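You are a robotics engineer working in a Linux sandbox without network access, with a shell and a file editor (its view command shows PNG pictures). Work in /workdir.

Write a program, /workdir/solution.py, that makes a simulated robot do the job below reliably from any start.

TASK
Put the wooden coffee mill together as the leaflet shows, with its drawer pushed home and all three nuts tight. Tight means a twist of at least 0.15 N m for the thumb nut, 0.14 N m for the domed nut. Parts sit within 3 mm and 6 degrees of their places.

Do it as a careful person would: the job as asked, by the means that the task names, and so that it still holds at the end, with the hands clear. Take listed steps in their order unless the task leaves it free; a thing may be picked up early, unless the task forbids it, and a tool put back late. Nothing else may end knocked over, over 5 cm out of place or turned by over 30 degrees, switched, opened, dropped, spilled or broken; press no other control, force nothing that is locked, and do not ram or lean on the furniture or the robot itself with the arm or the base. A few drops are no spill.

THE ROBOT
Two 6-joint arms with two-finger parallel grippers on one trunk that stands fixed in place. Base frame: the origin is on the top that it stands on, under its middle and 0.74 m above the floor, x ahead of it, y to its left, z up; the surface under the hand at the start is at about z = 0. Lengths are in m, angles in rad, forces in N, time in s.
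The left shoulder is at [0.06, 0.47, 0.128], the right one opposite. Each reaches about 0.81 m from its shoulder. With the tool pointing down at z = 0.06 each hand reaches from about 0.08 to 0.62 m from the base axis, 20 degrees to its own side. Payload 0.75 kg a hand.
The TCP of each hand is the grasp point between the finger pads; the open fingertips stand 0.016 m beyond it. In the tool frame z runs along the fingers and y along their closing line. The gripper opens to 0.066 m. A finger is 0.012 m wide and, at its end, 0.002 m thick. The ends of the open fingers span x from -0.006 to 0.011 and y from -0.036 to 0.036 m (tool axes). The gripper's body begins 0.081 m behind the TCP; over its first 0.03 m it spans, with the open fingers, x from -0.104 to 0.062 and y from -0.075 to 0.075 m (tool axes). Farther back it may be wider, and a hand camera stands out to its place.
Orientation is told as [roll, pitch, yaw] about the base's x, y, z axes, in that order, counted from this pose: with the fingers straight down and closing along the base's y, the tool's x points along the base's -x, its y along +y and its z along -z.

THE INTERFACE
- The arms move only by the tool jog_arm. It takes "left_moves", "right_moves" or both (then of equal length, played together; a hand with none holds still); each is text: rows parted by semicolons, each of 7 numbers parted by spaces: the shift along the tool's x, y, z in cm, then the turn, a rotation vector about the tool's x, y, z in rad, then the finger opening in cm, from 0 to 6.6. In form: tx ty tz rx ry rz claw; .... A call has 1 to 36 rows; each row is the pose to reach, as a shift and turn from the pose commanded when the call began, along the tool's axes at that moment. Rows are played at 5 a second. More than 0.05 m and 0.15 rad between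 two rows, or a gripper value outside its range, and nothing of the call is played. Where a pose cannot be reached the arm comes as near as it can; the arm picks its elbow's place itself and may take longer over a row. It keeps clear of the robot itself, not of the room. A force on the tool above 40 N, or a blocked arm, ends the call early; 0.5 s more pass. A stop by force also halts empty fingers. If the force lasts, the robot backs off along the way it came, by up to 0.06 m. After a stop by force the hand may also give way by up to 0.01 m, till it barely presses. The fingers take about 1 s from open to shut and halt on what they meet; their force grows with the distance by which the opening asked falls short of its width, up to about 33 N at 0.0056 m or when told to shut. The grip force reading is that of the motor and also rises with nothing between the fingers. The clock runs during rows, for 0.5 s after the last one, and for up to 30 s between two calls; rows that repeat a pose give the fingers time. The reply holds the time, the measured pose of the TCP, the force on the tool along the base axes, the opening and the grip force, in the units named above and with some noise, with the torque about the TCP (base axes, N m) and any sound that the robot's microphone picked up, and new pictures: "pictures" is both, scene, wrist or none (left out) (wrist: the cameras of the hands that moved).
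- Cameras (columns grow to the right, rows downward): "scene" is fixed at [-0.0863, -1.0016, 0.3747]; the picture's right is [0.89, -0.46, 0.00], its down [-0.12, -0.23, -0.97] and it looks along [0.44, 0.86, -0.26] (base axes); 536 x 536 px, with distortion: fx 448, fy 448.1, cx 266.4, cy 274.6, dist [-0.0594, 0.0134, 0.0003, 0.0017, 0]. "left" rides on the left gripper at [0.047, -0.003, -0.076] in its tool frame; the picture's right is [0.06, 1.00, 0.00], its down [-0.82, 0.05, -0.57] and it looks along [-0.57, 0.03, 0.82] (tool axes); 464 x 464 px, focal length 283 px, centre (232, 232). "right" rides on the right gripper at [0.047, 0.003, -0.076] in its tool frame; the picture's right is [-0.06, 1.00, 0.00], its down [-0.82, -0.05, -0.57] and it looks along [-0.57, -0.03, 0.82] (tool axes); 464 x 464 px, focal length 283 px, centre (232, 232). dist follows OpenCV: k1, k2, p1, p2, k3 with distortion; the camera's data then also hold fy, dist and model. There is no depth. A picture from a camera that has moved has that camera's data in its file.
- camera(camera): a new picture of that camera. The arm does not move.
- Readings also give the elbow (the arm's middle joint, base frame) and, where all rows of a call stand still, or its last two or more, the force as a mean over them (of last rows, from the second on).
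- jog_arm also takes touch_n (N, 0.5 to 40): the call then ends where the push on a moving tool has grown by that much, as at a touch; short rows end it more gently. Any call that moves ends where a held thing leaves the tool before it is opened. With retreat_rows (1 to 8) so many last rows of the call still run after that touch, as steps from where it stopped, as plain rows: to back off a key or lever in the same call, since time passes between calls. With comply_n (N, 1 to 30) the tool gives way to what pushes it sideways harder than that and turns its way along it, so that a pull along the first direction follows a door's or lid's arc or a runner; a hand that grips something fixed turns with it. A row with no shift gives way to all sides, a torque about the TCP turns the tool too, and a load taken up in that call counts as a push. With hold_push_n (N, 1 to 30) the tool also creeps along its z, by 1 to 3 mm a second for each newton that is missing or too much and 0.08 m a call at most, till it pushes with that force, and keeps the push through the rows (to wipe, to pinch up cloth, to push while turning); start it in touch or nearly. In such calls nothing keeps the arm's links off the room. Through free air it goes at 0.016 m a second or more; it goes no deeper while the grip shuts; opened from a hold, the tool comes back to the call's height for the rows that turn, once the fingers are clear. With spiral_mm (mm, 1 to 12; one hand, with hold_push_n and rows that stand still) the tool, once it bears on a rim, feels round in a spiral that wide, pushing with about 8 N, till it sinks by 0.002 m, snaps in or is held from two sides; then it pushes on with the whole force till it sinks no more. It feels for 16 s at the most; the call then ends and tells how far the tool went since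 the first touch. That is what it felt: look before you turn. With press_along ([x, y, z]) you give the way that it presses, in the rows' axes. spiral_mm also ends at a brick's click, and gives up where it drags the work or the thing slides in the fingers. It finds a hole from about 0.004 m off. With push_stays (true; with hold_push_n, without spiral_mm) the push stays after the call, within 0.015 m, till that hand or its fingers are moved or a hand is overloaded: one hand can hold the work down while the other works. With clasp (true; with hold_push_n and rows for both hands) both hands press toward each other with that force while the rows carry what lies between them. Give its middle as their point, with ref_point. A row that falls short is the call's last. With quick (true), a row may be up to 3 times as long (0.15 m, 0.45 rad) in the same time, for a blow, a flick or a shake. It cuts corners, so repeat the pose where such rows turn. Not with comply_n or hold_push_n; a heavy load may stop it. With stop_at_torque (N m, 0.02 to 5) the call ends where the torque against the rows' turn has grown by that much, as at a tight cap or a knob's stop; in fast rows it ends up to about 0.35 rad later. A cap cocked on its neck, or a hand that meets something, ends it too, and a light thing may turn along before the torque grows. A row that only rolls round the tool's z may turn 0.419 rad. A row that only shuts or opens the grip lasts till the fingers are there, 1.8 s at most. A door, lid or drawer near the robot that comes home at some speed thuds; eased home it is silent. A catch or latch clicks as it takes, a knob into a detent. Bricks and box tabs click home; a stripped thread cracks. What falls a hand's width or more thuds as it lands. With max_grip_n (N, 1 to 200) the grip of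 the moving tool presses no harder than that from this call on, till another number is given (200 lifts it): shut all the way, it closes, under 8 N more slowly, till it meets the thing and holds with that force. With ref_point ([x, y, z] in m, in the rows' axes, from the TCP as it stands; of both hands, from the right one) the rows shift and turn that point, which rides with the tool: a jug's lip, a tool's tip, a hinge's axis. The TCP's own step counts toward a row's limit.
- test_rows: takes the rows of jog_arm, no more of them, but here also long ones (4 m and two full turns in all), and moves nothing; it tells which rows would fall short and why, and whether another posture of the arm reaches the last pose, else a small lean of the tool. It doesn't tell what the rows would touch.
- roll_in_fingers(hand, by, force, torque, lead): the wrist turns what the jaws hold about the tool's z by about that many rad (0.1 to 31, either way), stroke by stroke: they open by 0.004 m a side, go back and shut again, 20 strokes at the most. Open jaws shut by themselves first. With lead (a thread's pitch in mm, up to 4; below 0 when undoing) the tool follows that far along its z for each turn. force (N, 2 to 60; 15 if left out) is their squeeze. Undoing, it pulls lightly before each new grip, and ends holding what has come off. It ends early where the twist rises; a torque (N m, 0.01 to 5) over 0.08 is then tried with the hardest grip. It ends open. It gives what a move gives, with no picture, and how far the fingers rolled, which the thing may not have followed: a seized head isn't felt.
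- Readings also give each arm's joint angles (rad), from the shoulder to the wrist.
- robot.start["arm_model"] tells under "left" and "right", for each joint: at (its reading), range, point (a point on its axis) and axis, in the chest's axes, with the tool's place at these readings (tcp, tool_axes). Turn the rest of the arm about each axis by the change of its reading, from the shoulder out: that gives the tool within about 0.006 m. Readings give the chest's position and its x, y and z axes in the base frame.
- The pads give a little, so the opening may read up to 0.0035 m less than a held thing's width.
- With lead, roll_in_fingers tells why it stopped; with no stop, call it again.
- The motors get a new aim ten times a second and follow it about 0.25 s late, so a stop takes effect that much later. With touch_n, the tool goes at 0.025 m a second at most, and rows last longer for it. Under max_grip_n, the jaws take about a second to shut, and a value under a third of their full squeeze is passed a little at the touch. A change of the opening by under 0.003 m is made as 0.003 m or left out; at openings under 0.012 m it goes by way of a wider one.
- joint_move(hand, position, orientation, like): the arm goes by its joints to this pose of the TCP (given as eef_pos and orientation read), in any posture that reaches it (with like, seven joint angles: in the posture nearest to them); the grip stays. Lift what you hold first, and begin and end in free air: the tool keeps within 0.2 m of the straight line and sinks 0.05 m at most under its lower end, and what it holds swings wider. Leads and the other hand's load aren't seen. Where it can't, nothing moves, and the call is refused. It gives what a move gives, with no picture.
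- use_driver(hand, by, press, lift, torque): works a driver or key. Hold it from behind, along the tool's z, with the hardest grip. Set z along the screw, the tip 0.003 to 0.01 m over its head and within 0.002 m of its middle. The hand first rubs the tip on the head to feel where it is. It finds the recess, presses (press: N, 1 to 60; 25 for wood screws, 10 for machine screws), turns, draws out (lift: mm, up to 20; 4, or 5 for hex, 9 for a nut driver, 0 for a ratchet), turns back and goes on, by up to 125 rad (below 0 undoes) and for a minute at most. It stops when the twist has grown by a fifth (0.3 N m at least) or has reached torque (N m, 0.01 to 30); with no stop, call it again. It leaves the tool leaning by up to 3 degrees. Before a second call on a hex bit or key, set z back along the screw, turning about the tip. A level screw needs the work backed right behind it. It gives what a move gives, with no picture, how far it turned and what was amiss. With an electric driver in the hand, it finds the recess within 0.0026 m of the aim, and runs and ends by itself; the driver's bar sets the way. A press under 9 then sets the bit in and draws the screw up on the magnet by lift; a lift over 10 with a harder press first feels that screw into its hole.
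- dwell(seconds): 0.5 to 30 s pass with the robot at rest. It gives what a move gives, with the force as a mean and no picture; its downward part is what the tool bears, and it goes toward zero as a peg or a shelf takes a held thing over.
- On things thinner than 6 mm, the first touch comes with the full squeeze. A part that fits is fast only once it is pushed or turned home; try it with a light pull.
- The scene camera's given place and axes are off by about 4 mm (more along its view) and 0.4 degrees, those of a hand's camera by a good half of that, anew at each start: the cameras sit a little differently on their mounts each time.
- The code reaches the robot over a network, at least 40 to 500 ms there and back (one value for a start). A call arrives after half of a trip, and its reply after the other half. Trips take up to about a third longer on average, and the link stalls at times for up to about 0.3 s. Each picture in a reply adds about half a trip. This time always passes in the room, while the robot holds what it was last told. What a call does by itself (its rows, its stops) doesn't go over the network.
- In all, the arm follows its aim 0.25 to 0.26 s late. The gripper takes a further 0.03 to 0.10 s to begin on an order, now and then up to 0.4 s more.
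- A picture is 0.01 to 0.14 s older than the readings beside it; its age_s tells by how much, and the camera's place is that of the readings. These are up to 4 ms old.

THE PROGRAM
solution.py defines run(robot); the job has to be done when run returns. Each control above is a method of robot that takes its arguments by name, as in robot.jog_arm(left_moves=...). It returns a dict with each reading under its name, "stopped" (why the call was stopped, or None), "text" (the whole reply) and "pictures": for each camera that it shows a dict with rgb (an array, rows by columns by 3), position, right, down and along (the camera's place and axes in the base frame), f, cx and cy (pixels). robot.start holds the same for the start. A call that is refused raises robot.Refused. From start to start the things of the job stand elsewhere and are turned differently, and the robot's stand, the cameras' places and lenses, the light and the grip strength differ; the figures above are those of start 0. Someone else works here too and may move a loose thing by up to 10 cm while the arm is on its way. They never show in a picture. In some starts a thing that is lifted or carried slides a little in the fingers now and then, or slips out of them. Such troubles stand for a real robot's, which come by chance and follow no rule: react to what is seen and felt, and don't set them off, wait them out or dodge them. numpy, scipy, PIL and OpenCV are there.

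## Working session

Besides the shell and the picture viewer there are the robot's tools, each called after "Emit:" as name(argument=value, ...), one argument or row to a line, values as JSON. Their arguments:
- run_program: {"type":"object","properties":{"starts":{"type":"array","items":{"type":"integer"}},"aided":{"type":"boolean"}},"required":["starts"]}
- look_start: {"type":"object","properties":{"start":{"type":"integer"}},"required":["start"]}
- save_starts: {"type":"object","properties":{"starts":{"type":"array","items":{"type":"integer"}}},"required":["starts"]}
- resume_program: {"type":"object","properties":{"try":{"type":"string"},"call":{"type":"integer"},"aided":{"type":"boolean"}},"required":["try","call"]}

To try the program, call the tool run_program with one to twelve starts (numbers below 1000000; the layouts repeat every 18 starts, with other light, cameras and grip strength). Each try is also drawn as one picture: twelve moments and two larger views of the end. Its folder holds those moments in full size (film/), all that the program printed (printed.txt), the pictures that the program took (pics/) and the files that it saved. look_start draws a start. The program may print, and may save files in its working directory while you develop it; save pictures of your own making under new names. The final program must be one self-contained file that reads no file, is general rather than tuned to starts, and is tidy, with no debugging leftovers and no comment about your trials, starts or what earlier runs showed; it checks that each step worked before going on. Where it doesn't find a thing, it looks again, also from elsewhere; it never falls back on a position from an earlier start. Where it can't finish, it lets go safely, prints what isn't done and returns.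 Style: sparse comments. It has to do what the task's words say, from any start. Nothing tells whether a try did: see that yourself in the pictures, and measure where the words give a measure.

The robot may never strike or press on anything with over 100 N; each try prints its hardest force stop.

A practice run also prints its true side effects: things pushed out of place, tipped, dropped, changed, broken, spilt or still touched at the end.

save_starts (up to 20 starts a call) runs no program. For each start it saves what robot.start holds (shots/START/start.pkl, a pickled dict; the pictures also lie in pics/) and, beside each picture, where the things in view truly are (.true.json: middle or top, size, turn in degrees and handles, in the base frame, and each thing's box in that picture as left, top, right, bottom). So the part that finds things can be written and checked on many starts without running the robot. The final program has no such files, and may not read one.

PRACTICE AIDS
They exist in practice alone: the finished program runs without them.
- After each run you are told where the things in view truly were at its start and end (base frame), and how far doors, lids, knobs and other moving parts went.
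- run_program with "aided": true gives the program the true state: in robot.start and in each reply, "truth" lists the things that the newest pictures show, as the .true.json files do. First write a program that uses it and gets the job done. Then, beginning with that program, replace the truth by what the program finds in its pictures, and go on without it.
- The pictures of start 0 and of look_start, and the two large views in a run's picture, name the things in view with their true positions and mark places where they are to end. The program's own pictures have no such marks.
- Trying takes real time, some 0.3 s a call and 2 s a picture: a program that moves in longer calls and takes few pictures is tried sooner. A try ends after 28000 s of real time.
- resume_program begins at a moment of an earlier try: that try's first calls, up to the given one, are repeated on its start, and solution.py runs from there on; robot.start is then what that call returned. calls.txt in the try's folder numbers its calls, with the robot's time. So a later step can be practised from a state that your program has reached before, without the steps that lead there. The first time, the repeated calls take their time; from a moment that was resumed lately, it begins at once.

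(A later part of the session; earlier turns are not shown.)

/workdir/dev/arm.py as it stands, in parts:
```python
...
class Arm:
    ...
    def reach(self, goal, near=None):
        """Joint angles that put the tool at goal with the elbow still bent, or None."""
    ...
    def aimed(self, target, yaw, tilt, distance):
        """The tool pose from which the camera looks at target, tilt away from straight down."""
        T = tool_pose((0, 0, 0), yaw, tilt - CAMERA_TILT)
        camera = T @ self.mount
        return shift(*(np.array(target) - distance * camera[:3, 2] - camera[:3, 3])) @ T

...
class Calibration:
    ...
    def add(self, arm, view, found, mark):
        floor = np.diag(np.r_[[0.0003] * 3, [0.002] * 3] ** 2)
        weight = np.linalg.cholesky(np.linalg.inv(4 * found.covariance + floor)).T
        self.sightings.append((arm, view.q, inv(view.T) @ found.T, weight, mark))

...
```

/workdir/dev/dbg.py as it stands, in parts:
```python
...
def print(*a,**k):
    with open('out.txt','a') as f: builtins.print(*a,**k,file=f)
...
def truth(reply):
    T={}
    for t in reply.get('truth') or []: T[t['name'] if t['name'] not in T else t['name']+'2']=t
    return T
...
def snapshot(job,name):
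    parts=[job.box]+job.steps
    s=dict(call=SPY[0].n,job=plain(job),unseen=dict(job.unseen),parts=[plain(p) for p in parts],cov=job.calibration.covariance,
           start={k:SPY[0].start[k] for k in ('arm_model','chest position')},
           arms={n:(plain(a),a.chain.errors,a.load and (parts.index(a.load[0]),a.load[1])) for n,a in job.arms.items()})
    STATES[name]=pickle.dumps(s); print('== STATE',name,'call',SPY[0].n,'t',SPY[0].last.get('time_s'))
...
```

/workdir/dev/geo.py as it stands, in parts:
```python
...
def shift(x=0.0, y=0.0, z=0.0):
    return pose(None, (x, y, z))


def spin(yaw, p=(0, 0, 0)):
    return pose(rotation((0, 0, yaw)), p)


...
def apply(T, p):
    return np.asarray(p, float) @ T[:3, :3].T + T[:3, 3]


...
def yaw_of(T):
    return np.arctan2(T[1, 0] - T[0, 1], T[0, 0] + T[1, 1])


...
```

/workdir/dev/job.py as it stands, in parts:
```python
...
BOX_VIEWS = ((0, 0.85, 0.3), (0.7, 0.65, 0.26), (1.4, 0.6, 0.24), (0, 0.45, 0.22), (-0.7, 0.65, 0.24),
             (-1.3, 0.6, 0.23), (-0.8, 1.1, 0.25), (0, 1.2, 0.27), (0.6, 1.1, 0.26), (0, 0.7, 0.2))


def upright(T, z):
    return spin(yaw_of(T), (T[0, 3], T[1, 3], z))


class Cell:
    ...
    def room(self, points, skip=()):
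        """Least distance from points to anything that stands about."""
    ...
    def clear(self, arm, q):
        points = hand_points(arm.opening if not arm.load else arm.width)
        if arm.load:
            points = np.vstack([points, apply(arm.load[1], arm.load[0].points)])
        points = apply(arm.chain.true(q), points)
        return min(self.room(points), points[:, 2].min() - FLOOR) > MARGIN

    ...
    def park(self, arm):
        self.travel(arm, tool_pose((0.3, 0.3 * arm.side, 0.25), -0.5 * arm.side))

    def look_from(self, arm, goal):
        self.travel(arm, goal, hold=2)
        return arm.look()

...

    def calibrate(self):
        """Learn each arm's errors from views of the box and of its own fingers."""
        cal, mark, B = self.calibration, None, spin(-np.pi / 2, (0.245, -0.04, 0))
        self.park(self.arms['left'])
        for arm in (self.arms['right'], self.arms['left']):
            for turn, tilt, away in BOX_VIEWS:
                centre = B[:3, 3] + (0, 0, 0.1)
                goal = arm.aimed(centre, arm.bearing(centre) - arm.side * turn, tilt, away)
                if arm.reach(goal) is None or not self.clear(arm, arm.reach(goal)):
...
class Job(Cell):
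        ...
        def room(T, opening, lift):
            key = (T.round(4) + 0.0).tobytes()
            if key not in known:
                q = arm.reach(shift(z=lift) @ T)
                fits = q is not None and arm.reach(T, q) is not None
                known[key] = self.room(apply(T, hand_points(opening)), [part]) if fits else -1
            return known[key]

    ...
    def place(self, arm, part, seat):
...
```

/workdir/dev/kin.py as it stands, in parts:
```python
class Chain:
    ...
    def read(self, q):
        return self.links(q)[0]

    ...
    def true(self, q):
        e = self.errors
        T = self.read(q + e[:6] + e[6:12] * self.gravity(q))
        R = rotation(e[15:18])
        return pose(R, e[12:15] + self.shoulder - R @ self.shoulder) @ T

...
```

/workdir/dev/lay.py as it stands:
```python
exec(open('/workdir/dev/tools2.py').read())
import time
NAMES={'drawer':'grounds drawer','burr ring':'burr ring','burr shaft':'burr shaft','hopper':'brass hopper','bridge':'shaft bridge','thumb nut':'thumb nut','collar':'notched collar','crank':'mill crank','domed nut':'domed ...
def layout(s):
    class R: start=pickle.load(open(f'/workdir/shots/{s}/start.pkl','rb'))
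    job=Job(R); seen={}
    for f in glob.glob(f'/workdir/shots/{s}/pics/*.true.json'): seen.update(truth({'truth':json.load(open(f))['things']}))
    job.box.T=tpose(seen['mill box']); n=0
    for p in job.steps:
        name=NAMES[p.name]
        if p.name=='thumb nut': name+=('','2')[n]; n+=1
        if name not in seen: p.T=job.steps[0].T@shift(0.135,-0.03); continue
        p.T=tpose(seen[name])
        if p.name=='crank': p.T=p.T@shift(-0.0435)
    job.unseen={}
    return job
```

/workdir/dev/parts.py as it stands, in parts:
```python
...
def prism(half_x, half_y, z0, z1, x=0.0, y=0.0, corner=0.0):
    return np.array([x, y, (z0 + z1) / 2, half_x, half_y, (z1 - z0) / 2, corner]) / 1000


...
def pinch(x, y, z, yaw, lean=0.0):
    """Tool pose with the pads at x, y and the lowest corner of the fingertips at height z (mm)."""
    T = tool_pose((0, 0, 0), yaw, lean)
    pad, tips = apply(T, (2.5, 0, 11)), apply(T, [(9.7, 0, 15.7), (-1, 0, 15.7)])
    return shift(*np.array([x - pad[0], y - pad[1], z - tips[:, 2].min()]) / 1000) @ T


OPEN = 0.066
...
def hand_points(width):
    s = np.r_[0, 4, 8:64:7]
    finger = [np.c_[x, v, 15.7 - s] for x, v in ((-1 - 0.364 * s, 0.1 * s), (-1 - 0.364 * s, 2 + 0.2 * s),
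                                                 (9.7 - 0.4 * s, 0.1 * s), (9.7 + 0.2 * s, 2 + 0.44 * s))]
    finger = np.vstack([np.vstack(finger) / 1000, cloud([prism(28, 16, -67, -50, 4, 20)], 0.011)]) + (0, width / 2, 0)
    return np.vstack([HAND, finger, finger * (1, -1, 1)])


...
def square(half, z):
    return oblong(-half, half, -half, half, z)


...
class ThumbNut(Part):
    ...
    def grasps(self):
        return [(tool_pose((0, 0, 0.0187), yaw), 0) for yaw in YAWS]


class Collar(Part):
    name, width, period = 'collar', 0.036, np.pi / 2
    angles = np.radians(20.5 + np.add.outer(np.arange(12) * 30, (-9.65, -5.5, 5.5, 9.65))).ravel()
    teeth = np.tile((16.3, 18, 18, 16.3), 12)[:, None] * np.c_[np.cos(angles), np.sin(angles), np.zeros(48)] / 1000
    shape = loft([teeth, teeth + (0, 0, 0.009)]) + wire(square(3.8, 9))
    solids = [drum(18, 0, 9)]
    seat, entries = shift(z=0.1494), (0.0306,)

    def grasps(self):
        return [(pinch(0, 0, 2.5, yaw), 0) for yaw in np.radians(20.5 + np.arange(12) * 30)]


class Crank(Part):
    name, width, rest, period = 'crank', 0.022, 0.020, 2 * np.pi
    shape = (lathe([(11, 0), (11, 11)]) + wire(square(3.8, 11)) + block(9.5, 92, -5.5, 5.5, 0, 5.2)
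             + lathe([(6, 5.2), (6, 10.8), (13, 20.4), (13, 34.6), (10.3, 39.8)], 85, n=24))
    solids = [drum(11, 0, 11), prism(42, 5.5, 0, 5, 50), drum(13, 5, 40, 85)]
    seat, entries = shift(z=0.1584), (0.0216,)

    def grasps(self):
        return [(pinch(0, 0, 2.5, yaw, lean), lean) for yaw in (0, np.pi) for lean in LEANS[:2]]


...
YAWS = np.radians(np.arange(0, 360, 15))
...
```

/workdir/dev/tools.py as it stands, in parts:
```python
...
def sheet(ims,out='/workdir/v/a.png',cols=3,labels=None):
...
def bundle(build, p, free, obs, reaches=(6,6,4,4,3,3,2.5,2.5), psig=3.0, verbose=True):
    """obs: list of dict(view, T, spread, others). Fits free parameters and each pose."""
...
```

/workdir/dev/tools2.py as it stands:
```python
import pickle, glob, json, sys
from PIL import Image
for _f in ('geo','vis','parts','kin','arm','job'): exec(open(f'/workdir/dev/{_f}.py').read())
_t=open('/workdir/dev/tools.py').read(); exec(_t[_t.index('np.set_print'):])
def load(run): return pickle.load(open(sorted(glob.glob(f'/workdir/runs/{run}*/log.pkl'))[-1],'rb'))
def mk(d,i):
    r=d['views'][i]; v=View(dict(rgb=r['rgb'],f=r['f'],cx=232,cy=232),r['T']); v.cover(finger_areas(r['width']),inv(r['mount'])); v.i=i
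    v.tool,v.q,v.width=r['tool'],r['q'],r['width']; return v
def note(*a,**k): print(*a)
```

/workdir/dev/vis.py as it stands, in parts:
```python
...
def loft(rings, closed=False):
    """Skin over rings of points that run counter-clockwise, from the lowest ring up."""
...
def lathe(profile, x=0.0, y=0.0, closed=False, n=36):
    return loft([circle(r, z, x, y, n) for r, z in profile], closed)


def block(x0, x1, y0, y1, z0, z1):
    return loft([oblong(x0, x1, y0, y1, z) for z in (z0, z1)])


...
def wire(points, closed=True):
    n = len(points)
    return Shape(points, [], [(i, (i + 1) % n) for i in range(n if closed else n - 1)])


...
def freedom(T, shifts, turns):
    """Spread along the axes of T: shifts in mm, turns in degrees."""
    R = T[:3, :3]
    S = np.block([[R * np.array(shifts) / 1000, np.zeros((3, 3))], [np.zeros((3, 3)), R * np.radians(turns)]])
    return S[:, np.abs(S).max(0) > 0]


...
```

Emit:
resume_program(
  try="023_start4",
  call=362,
  aided=true,
)

```text
start 4: the program ran to its end; ended at 897 s after 45 calls; force stops 1, the hardest at 40 N; side effects: none; picture: runs/024_start4/film.png
truly, at the start (base frame, m): mill box middle [0.227, -0.04, 0.077], turned -83.0 degrees; grounds drawer middle [0.275, 0.27, 0.031], turned -85.0 degrees; burr ring middle [0.389, 0.296, 0.027], turned -85.0 degrees; burr shaft middle [0.383, 0.195, 0.075], turned -85.0 degrees; brass hopper middle [0.259, 0.133, 0.027], turned -85.0 degrees; shaft bridge middle [0.415, -0.33, 0.026], turned -90.0 degrees; notched collar middle [0.295, -0.42, 0.015], turned -90.0 degrees; mill crank middle [0.337, -0.324, 0.04], turned -90.0 degrees; domed nut middle [0.235, -0.37, 0.02], turned -90.0 degrees; thumb nut middle [0.245,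 -0.25, 0.016], turned -90.0 degrees; thumb nut middle [0.245, -0.31, 0.016], turned -90.0 degrees; mill fittings board middle [0.325, -0.33, 0.011], turned -90.0 degrees; mill parts board middle [0.322, 0.209, 0.012], turned -85.0 degrees; box mill leaflet middle [0.581, -0.419, 0.133], turned -92.0 degrees
truly, at the end (base frame, m): mill box middle [0.221, -0.045, 0.077], turned -89.0 degrees; grounds drawer middle [0.274, 0.27, 0.031], turned -85.0 degrees; burr ring middle [0.223, -0.044, 0.092], turned -133.0 degrees; burr shaft middle [0.222, -0.045, 0.117], turned 157.0 degrees; brass hopper middle [0.223, -0.044, 0.116], turned -75.0 degrees; shaft bridge middle [0.222, -0.044, 0.138], turned -89.0 degrees; notched collar middle [0.294, -0.422, 0.015], turned -87.0 degrees; mill crank middle [0.337, -0.324, 0.04], turned -90.0 degrees; domed nut middle [0.229, -0.36, 0.02], turned -88.0 degrees; thumb nut middle [0.223, -0.095, 0.147], turned -59.0 degrees; thumb nut middle [0.245, -0.31, 0.016], turned -90.0 degrees; mill parts board middle [0.321, 0.209, 0.012], turned -85.0 degrees; mill fittings board middle [0.325, -0.33, 0.011], turned -90.0 degrees
```

```bash
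cd /workdir; cut -c1-150 runs/024_start4/out.txt
```

```text
resumed off right [-0.0145 -0.0356  0.0347  0.0312 -0.0487 -0.0109]
   start box [0.221, -0.045] -89.0 shaft 4/1 54 crank -1/0 20 d nut 1/0 10 w 0.0 tw 0.0 q6 -0.21
   first box [0.221, -0.045] -89.0 shaft 4/0 54 crank -1/0 20 d nut 1/0 10 w 0.0 tw 0.04 q6 2.85
[369] nut 0.26 [-1.9  0.3  0.1  0.   0.   0. ] [0.22 0.16 0.53 0.   0.   0.  ] <0 v0>
[369] box 0.85 221 [ 0.3 -0.1 -0.2 -0.7 -2.  -0.6] [0.21 0.23 0.18 2.44 2.31 1.5 ] <1 v0>
[369]    by box [ 1.1 -3.8 12.8]
[372] centred [ 0.2  0.1  0.4  4.2  0.  -2.4] [-0.1 -0.7  0.4]
== STATE c call 372 t 793.0
   stroke box [0.221, -0.045] -89.0 shaft 41/0 54 crank -1/0 20 d nut 1/0 10 w 0.0036 tw 0.05 q6 2.84
   stroke box [0.221, -0.045] -89.0 shaft 73/1 55 crank -1/0 20 d nut 1/0 10 w 0.0036 tw 0.04 q6 2.84
   stroke box [0.221, -0.045] -89.0 shaft 104/0 54 crank -1/0 20 d nut 1/0 10 w 0.0036 tw 0.05 q6 2.84
   stroke box [0.221, -0.045] -89.0 shaft 133/0 54 crank -1/0 20 d nut 1/0 10 w 0.0036 tw 0.03 q6 2.84
   stroke box [0.221, -0.045] -89.0 shaft 167/1 54 crank -1/0 20 d nut 1/0 10 w 0.0036 tw 0.01 q6 2.84
   stroke box [0.221, -0.045] -89.0 shaft 204/0 54 crank -1/0 20 d nut 1/0 10 w 0.0036 tw 0.01 q6 2.84
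   stroke box [0.221, -0.045] -89.0 shaft 246/0 54 crank -1/0 20 d nut 1/0 10 w 0.0036 tw 0.04 q6 2.84
```

```bash
cd /workdir; ./s 023 x3 c5 g1.5 1 2 9 10 16 17 18 24
```

```text
(no output)
```

View /workdir/v/a.png

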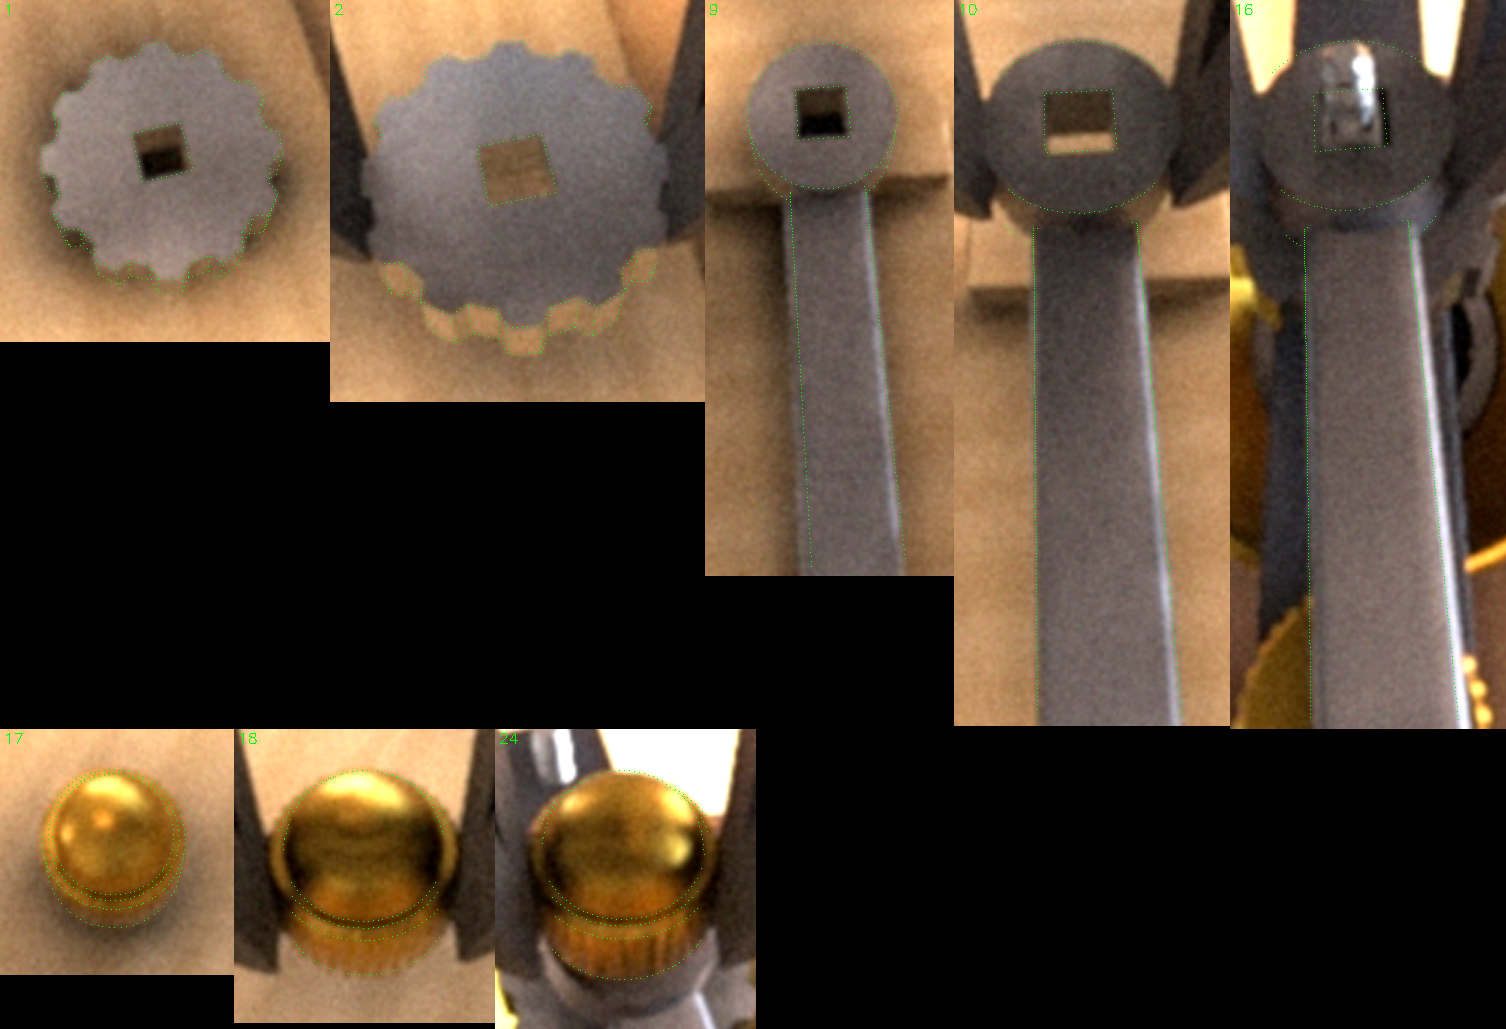

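```bash
cd /workdir; export OMP_NUM_THREADS=1; cat > dev/t9.py <<'E'
exec(open('/workdir/dev/tools2.py').read())
d=load('023')
T=truth(d['views'][1])
for n,t in truth({'truth':json.load(open('/workdir/shots/4/pics/'+[f for f in __import__('os').listdir('/workdir/shots/4/pics') if 'scene.true' in f][0]))['things']}).items(): print(n,t['size'],t['foot_top_z'])
def obs_of(ks,sp):
    out=[]
    for k in ks:
        i,items,_,tag=d['shown'][k]; X=items[0][1]; v=mk(d,i); out.append(dict(view=v,T=X,spread=freedom(X,*sp)))
    return out
def collar(p):
    a=np.radians(20.5+p['a']+np.add.outer(np.arange(12)*30,(-p['w0'],-p['w1'],p['w1'],p['w0']))).ravel()
    t=np.tile((p['r0'],18,18,p['r0']),12)[:,None]*np.c_[np.cos(a),np.sin(a),np.zeros(48)]/1000
    return loft([t,t+(0,0,p['h']/1000)])+wire(square(p['s'],p['h']))
o=obs_of((1,2,3),((2,2,3),(0.5,0.5,3))); z=[x['T'][2,3] for x in o]
bundle(collar,dict(a=0,w0=9.65,w1=5.5,r0=16.3,h=9,s=3.8),['a','w0','w1','r0','s','h'],o,reaches=(4,3,2.5,2.5),psig=1); print([x['T'][2,3] for x in o],z)
def crank(p): return (lathe([(11, 0), (11, p['h'])]) + wire(square(p['s'], p['h'])) + block(9.5, 92, -p['w'], p['w'], p['z0'], p['z1'])
             + lathe([(6, 5.2), (6, 10.8), (13, 20.4), (13, 34.6), (10.3, 39.8)], 85, n=24))
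o=obs_of((9,10,11),((2,2,2),(0.5,0.3,2)))
for x in o: x['T']=upright(x['T'],x['T'][2,3])
z=[x['T'][2,3] for x in o]
bundle(crank,dict(h=11,s=3.8,w=6,z0=0,z1=5.5),['h','s','w','z1'],o,reaches=(5,4,3,2.5,2.5),psig=1); print([x['T'][2,3] for x in o],z)
E
python3 dev/t9.py
```

```text
mill box [0.132, 0.134, 0.153] [0.0, 0.153]
grounds drawer [0.086, 0.126, 0.042] [0.01, 0.052]
burr ring [0.054, 0.054, 0.034] [0.01, 0.044]
burr shaft [0.028, 0.028, 0.126] [0.012, 0.138]
brass hopper [0.077, 0.077, 0.033] [0.01, 0.043]
shaft bridge [0.122, 0.022, 0.007] [0.022, 0.029]
notched collar [0.035, 0.035, 0.009] [0.01, 0.019]
mill crank [0.109, 0.026, 0.04] [0.02, 0.06]
domed nut [0.022, 0.022, 0.019] [0.01, 0.029]
thumb nut [0.022, 0.022, 0.012] [0.01, 0.022]
thumb nut2 [0.022, 0.022, 0.012] [0.01, 0.022]
mill fittings board [0.24, 0.26, 0.022] [0.0, 0.022]
mill parts board [0.26, 0.26, 0.024] [0.0, 0.024]
box mill leaflet [0.42, 0.193, 0.265] [0.0, 0.265]
a=-0.06(0.73), w0=9.47(0.24), w1=5.55(0.19), r0=16.28(0.05), s=3.77(0.05), h=9.16(0.23) | scores [0.58 0.63 0.67]
[np.float64(0.013643729058451454), np.float64(0.04123581527321939), np.float64(0.2005465026153905)] [np.float64(0.01327074033045677), np.float64(0.04151348563375169), np.float64(0.20063199723409533)]
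h=11.20(0.40), s=3.78(0.05), w=5.96(0.05), z1=4.36(0.56) | scores [0.63 0.77 0.63]
[np.float64(0.022894579108062012), np.float64(0.04964905166958252), np.float64(0.19741177774582708)] [np.float64(0.021069764746391672), np.float64(0.05232251809224205), np.float64(0.1996884041846385)]
```

```bash
cd /workdir; export OMP_NUM_THREADS=1; python3 - <<'E'
p='dev/parts.py'; s=open(p).read()
s=s.replace("'collar', 0.036,","'collar', 0.035,").replace("(-9.65, -5.5, 5.5, 9.65)","(-9.5, -5.5, 5.5, 9.5)").replace("(16.3, 18, 18, 16.3)","(16.65, 18.4, 18.4, 16.65)").replace("wire(square(3.8, 9))","wire(square(3.85, 9))")
s=s.replace("for yaw in np.radians(20.5 + np.arange(12) * 30)]","for yaw in YAWS]")
s=s.replace("block(9.5, 92, -5.5, 5.5, 0, 5.2)","block(9.5, 92, -6, 6, 0, 5)").replace("prism(42, 5.5, 0, 5, 50)","prism(42, 6, 0, 5, 50)").replace("[(6, 5.2), (6, 10.8)","[(6, 5), (6, 10.8)")
open(p,'w').write(s)
E
cat > dev/p2.py <<'E'
exec(open('/workdir/dev/lay.py').read())
def note(*a,**k): pass
for s in range(18):
    job=layout(s); arm=job.arms['left']; dr=job.steps[0]; B=job.box.T; res=[]
    for side in (1,-1):
      for y in (-22,-14,-6,2,10):
        for lean in (0,10,20,30):
            G=pinch(34.35*side,y,20,np.pi/2,np.radians(lean)); hp=apply(G,hand_points(0.0113))
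            P=dr.T@G
            if arm.reach(P) is None or arm.reach(shift(z=0.04)@P) is None: continue
            r0=job.room(apply(P,hand_points(0.02)),[dr])
            S=B@shift(0,-0.133,0.011)
            if arm.reach(S@G) is None or arm.reach(shift(z=0.04)@S@G) is None: continue
            m=min(job.room(apply(shift(z=z)@S,hp),[dr,job.box]) for z in (0,0.02,0.04)); md=job.room(apply(S,dr.points),[dr,job.box])
            depth=0
            for ins in range(20,90,4):
                T=B@shift(0,-0.118+ins/1000,0.011)
                if job.room(apply(T,hp),[dr])<0.004 or arm.reach(T@G) is None: break
                depth=ins
            res.append((min(m,0.015)*1000+min(depth,50)*0.25+min(r0,0.004)*2000,side,y,lean,depth,m*1000,md*1000,r0*1000))
    res.sort(reverse=True)
    print('%2d'%s,B[:2,3],'%4.0f'%np.degrees(yaw_of(B)),' | '.join('s%d y%d l%d d%d m%.0f md%.0f r%.0f'%r[1:] for r in res[:2]))
E
python3 dev/p2.py
```

```text
 0 [ 0.219 -0.058] -106 s-1 y10 l0 d0 m17 md-17 r40 | s-1 y2 l0 d0 m12 md-17 r40
 1 [ 0.231 -0.03 ] -102 s1 y10 l0 d0 m17 md-11 r22 | s-1 y10 l0 d0 m29 md-11 r40
 2 [0.267 0.027]  -93 s-1 y-6 l10 d40 m40 md28 r40 | s1 y2 l10 d32 m26 md28 r32
 3 [ 0.233 -0.046] -118 s-1 y2 l10 d32 m28 md9 r40 | s-1 y10 l10 d24 m35 md9 r40
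 4 [ 0.227 -0.04 ]  -83 s1 y10 l0 d0 m40 md3 r22 | s1 y2 l0 d0 m34 md3 r21
 5 [ 0.259 -0.094]  -92 s-1 y10 l10 d24 m40 md40 r40 | s-1 y-22 l0 d24 m26 md40 r40
 6 [ 0.256 -0.089]  -55 
 7 [ 0.22  -0.016] -119 s-1 y10 l10 d24 m29 md7 r40 | s-1 y-22 l0 d24 m22 md7 r40
 8 [ 0.268 -0.11 ]  -74 
 9 [ 0.226 -0.077]  -65 s-1 y10 l0 d0 m27 md40 r40
10 [ 0.265 -0.102] -121 s-1 y-6 l20 d52 m40 md40 r40 | s-1 y-22 l10 d56 m40 md40 r40
11 [ 0.271 -0.033]  -71 s-1 y2 l10 d32 m40 md40 r40 | s-1 y10 l10 d24 m40 md40 r40
12 [ 0.227 -0.046]  -72 s-1 y10 l0 d0 m19 md27 r40
13 [ 0.243 -0.061]  -63 s-1 y10 l0 d0 m33 md40 r40 | s-1 y2 l0 d0 m29 md40 r40
14 [ 0.231 -0.081]  -92 s-1 y10 l0 d0 m23 md17 r40 | s-1 y2 l0 d0 m17 md17 r40
15 [ 0.242 -0.041] -110 s-1 y2 l10 d32 m35 md9 r40 | s-1 y10 l10 d24 m40 md9 r40
16 [ 0.259 -0.036] -116 s-1 y-22 l10 d56 m32 md34 r40 | s-1 y-14 l10 d48 m38 md34 r40
17 [ 0.231 -0.08 ]  -91 s-1 y10 l0 d0 m23 md17 r40 | s-1 y2 l0 d0 m17 md17 r40
```

```bash
cd /workdir; export OMP_NUM_THREADS=1; cat > dev/p2.py <<'E'
exec(open('/workdir/dev/lay.py').read())
def note(*a,**k): pass
job=layout(4); arm=job.arms['left']; dr=job.steps[0]
for a in job.arms.values(): print(a.chain.lo,a.chain.hi,a.chain.shoulder)
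for p in job.steps: p.T=None
def best(B):
    job.box.T=B; res=[(0,0,0,0,0)]
    S=B@shift(0,-0.133,0.011); md=job.room(apply(S,dr.points),[job.box])
    if md<0.008: return 'mast'
    for side in (1,-1):
      for y in (-22,-10):
        for lean in (10,20):
            G=pinch(34.35*side,y,20,np.pi/2,np.radians(lean)); hp=apply(G,hand_points(0.0113))
            if arm.reach(S@G) is None or arm.reach(shift(z=0.04)@S@G) is None: continue
            m=min(job.room(apply(shift(z=z)@S,hp),[job.box]) for z in (0,0.04))
            if m<0.012: continue
            res.append((44-(y+10),side,y,lean))
    return '%4d'%max(res)[0]
for y in (-0.1,-0.06,-0.02,0.02):
    print('y',y)
    for x in (0.24,0.255,0.27,0.285,0.30):
        print('  x %.3f'%x,*[best(spin(np.radians(a),(x,y,0))) for a in range(-70,-151,-10)])
E
python3 dev/p2.py; python3 - <<'E'
exec(open('/workdir/dev/lay.py').read())
for s in range(18):
    seen={}
    for f in glob.glob(f'/workdir/shots/{s}/pics/*.true.json'): seen.update(truth({'truth':json.load(open(f))['things']}))
    print(s,*['%s %s %d'%(n[5:9],seen[n]['centre'][:2],seen[n]['yaw']) for n in ('mill box','mill parts board','mill fittings board') if n in seen],[ (n,t['centre'][:2]) for n,t in seen.items() if n not in NAMES.values() and 'board' not in n and 'nut' not in n and 'leaflet' not in n])
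E
```

```text
[-3.0543 -1.8151  0.0349 -3.0543 -1.8326 -3.0543] [3.0543 1.2217 3.1067 3.0543 2.1991 3.0543] [0.06   0.47   0.1279]
[-3.0543 -1.8151  0.0349 -3.0543 -1.8326 -3.0543] [3.0543 1.2217 3.1067 3.0543 2.1991 3.0543] [ 0.06   -0.47    0.1279]
y -0.1
  x 0.240    0    0    0    0    0   44   56   56   56
  x 0.255    0    0    0    0   44   56   56   56   56
  x 0.270    0    0    0   44   56   56   56   56   56
  x 0.285    0   44   44   56   56   56   56   56   56
  x 0.300    0   56   56   56   56   56   56   56   56
y -0.06
  x 0.240    0    0    0 mast mast   44   56   56   56
  x 0.255    0    0    0    0   44   56   56   56   56
  x 0.270    0    0    0   44   56   56   56   56   56
  x 0.285   44   44   44   56   56   56   56   56   56
  x 0.300   56   56   56   56   56   56   56   56   56
y -0.02
  x 0.240    0    0 mast mast    0   44   56   56   56
  x 0.255    0    0    0    0   44   56   56   56   56
  x 0.270    0    0    0   44   56   56   56   56   56
  x 0.285   44   56   44   56   56   56   56   56   56
  x 0.300   56   56   56   56   56   56   56   56   56
y 0.02
  x 0.240    0 mast mast    0    0   56   56   56   56
  x 0.255    0    0    0    0   44   56   56   56   56
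  x 0.270   56   44    0   44   56   56   56   56   56
  x 0.285   56   56   56   56   56   56   56   56   56
  x 0.300   56   56   56   56   56   56   56   56   56
0 box [0.219, -0.058] -106 part [0.321, 0.201] -92 fitt [0.325, -0.33] -90 []
1 box [0.231, -0.03] -102 part [0.321, 0.203] -89 fitt [0.327, -0.334] -89 []
2 box [0.267, 0.027] -93 part [0.308, 0.288] -97 fitt [0.327, -0.304] -87 []
3 box [0.233, -0.046] -118 part [0.317, 0.275] -88 fitt [0.325, -0.28] -90 []
4 box [0.227, -0.04] -83 part [0.322, 0.209] -85 fitt [0.325, -0.33] -90 []
5 box [0.259, -0.094] -92 part [0.321, 0.202] -90 fitt [0.324, -0.342] -98 []
6 box [0.256, -0.089] -55 part [0.315, 0.21] -92 fitt [0.327, -0.325] -86 []
7 box [0.22, -0.016] -119 part [0.32, 0.249] -97 fitt [0.326, -0.285] -93 []
8 box [0.268, -0.11] -74 part [0.308, 0.204] -109 fitt [0.325, -0.364] -93 []
9 box [0.226, -0.077] -65 part [0.316, 0.232] -94 fitt [0.328, -0.345] -82 []
10 box [0.265, -0.102] -121 part [0.303, 0.242] -107 fitt [0.328, -0.355] -91 []
11 box [0.271, -0.033] -71 part [0.316, 0.239] -90 fitt [0.328, -0.341] -86 []
12 box [0.227, -0.046] -72 part [0.314, 0.207] -90 fitt [0.325, -0.332] -90 []
13 box [0.243, -0.061] -63 part [0.32, 0.205] -90 fitt [0.325, -0.33] -90 []
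14 box [0.231, -0.081] -92 part [0.307, 0.245] -95 fitt [0.325, -0.33] -90 []
15 box [0.242, -0.041] -110 part [0.311, 0.203] -95 fitt [0.328, -0.354] -82 []
16 box [0.259, -0.036] -116 part [0.319, 0.246] -89 fitt [0.327, -0.296] -97 []
17 box [0.231, -0.08] -91 part [0.295, 0.212] -105 fitt [0.328, -0.344] -80 []
```

```bash
cd /workdir; python3 - <<'E'
exec(open('dev/tools2.py').read())
d=load('010'); print([(i,v['tag'],v['n']) for i,v in enumerate(d['views']) if v['tag']=='survey'])
print(d['start'].keys())
ims=[v['rgb'][::-1,::-1] for v in d['views'] if v['tag']=='survey']
sheet(ims,cols=4)
E
```

```text
[(18, 'survey', 'left'), (19, 'survey', 'left'), (20, 'survey', 'right'), (21, 'survey', 'right')]
dict_keys(['stopped', 'text', 'time_s', 'left_eef_pos', 'left_orientation', 'left_ft_force', 'left_torque', 'left_grip_width', 'left_gripper_force', 'left_joint angles', 'left_elbow', 'right_eef_pos', 'right_orientation', 'right_ft_force', 'right_torque', 'right_grip_width', 'right_gripper_force', 'right_joint angles', 'right_elbow', 'chest position', 'chest axes', 'truth', 'pictures', 'arm_model'])
```

View /workdir/v/a.png

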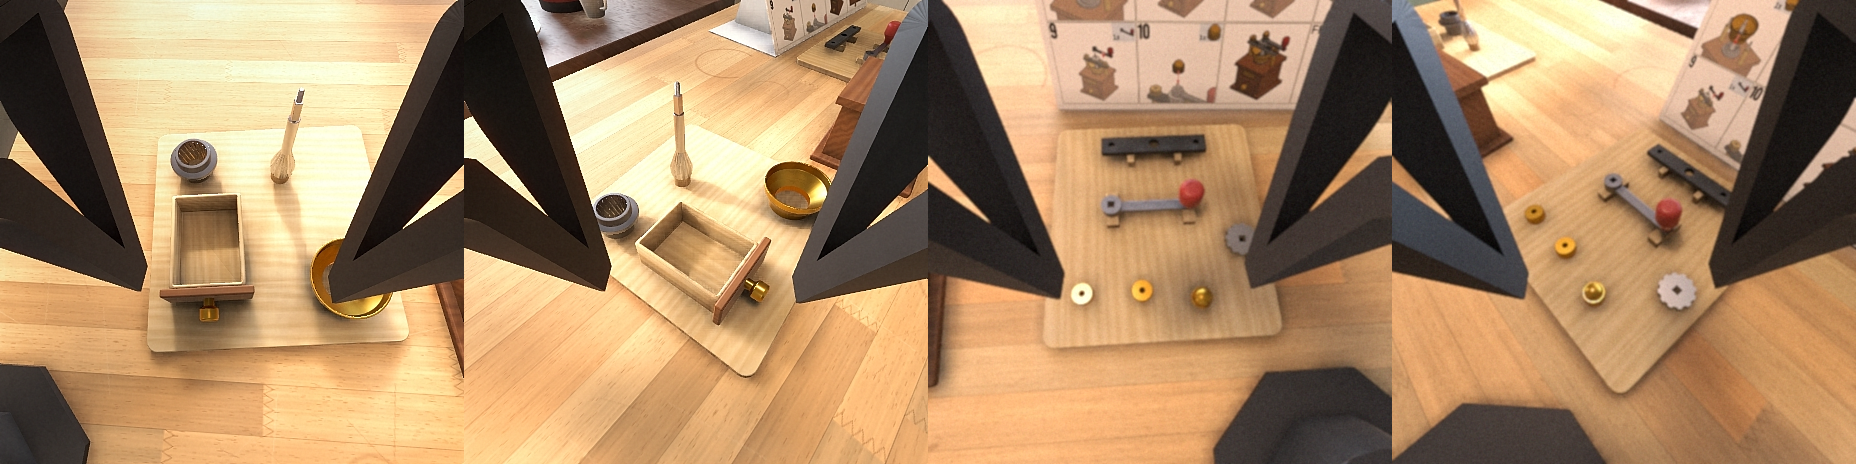

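```bash
cd /workdir; python3 - <<'E'
p='dev/job.py'; s=open(p).read()
s=s.replace("""

def upright(""","""BOARD_VIEWS = ((0, 0.06, 0, 0.35), (0, -0.06, 0, 0.35), (0.04, 0, 0.8, 0.6), (-0.04, 0, 1.5, 0.5))
BOARDS = {'left': (0.32, 0.24), 'right': (0.32, -0.33)}


def upright(""",1).replace("(0, 0.7, 0.2))\nBOARD_VIEWS","(0, 0.7, 0.2))\nBOARD_VIEWS")
s=s.replace("""    def calibrate(self):""","""    def views_of(self, arm, place):
        arm.opening, views = OPEN, []
        for dx, dy, turn, tilt in BOARD_VIEWS:
            target = (place[0] + dx, place[1] + dy * arm.side, 0.01)
            for more, away in ((0, 0.3), (0.2, 0.3), (0.4, 0.34)):
                goal = arm.aimed(target, -turn * arm.side, tilt + more, away)
                if arm.reach(goal) is not None and self.clear(arm, arm.reach(goal)):
                    views.append(self.look_from(arm, goal))
                    break
        return views

    def calibrate(self):""")
open(p,'w').write(s)
E
cat > dev/m4.py <<'E'
def main(job,robot):
    job.calibrate(); TAG[0]='survey'
    for arm in job.arms.values():
        job.views_of(arm,BOARDS[arm.name]); job.park(arm)
    snapshot(job,'cal')
E
./b m4
```

```text
ok 1286 lines
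```

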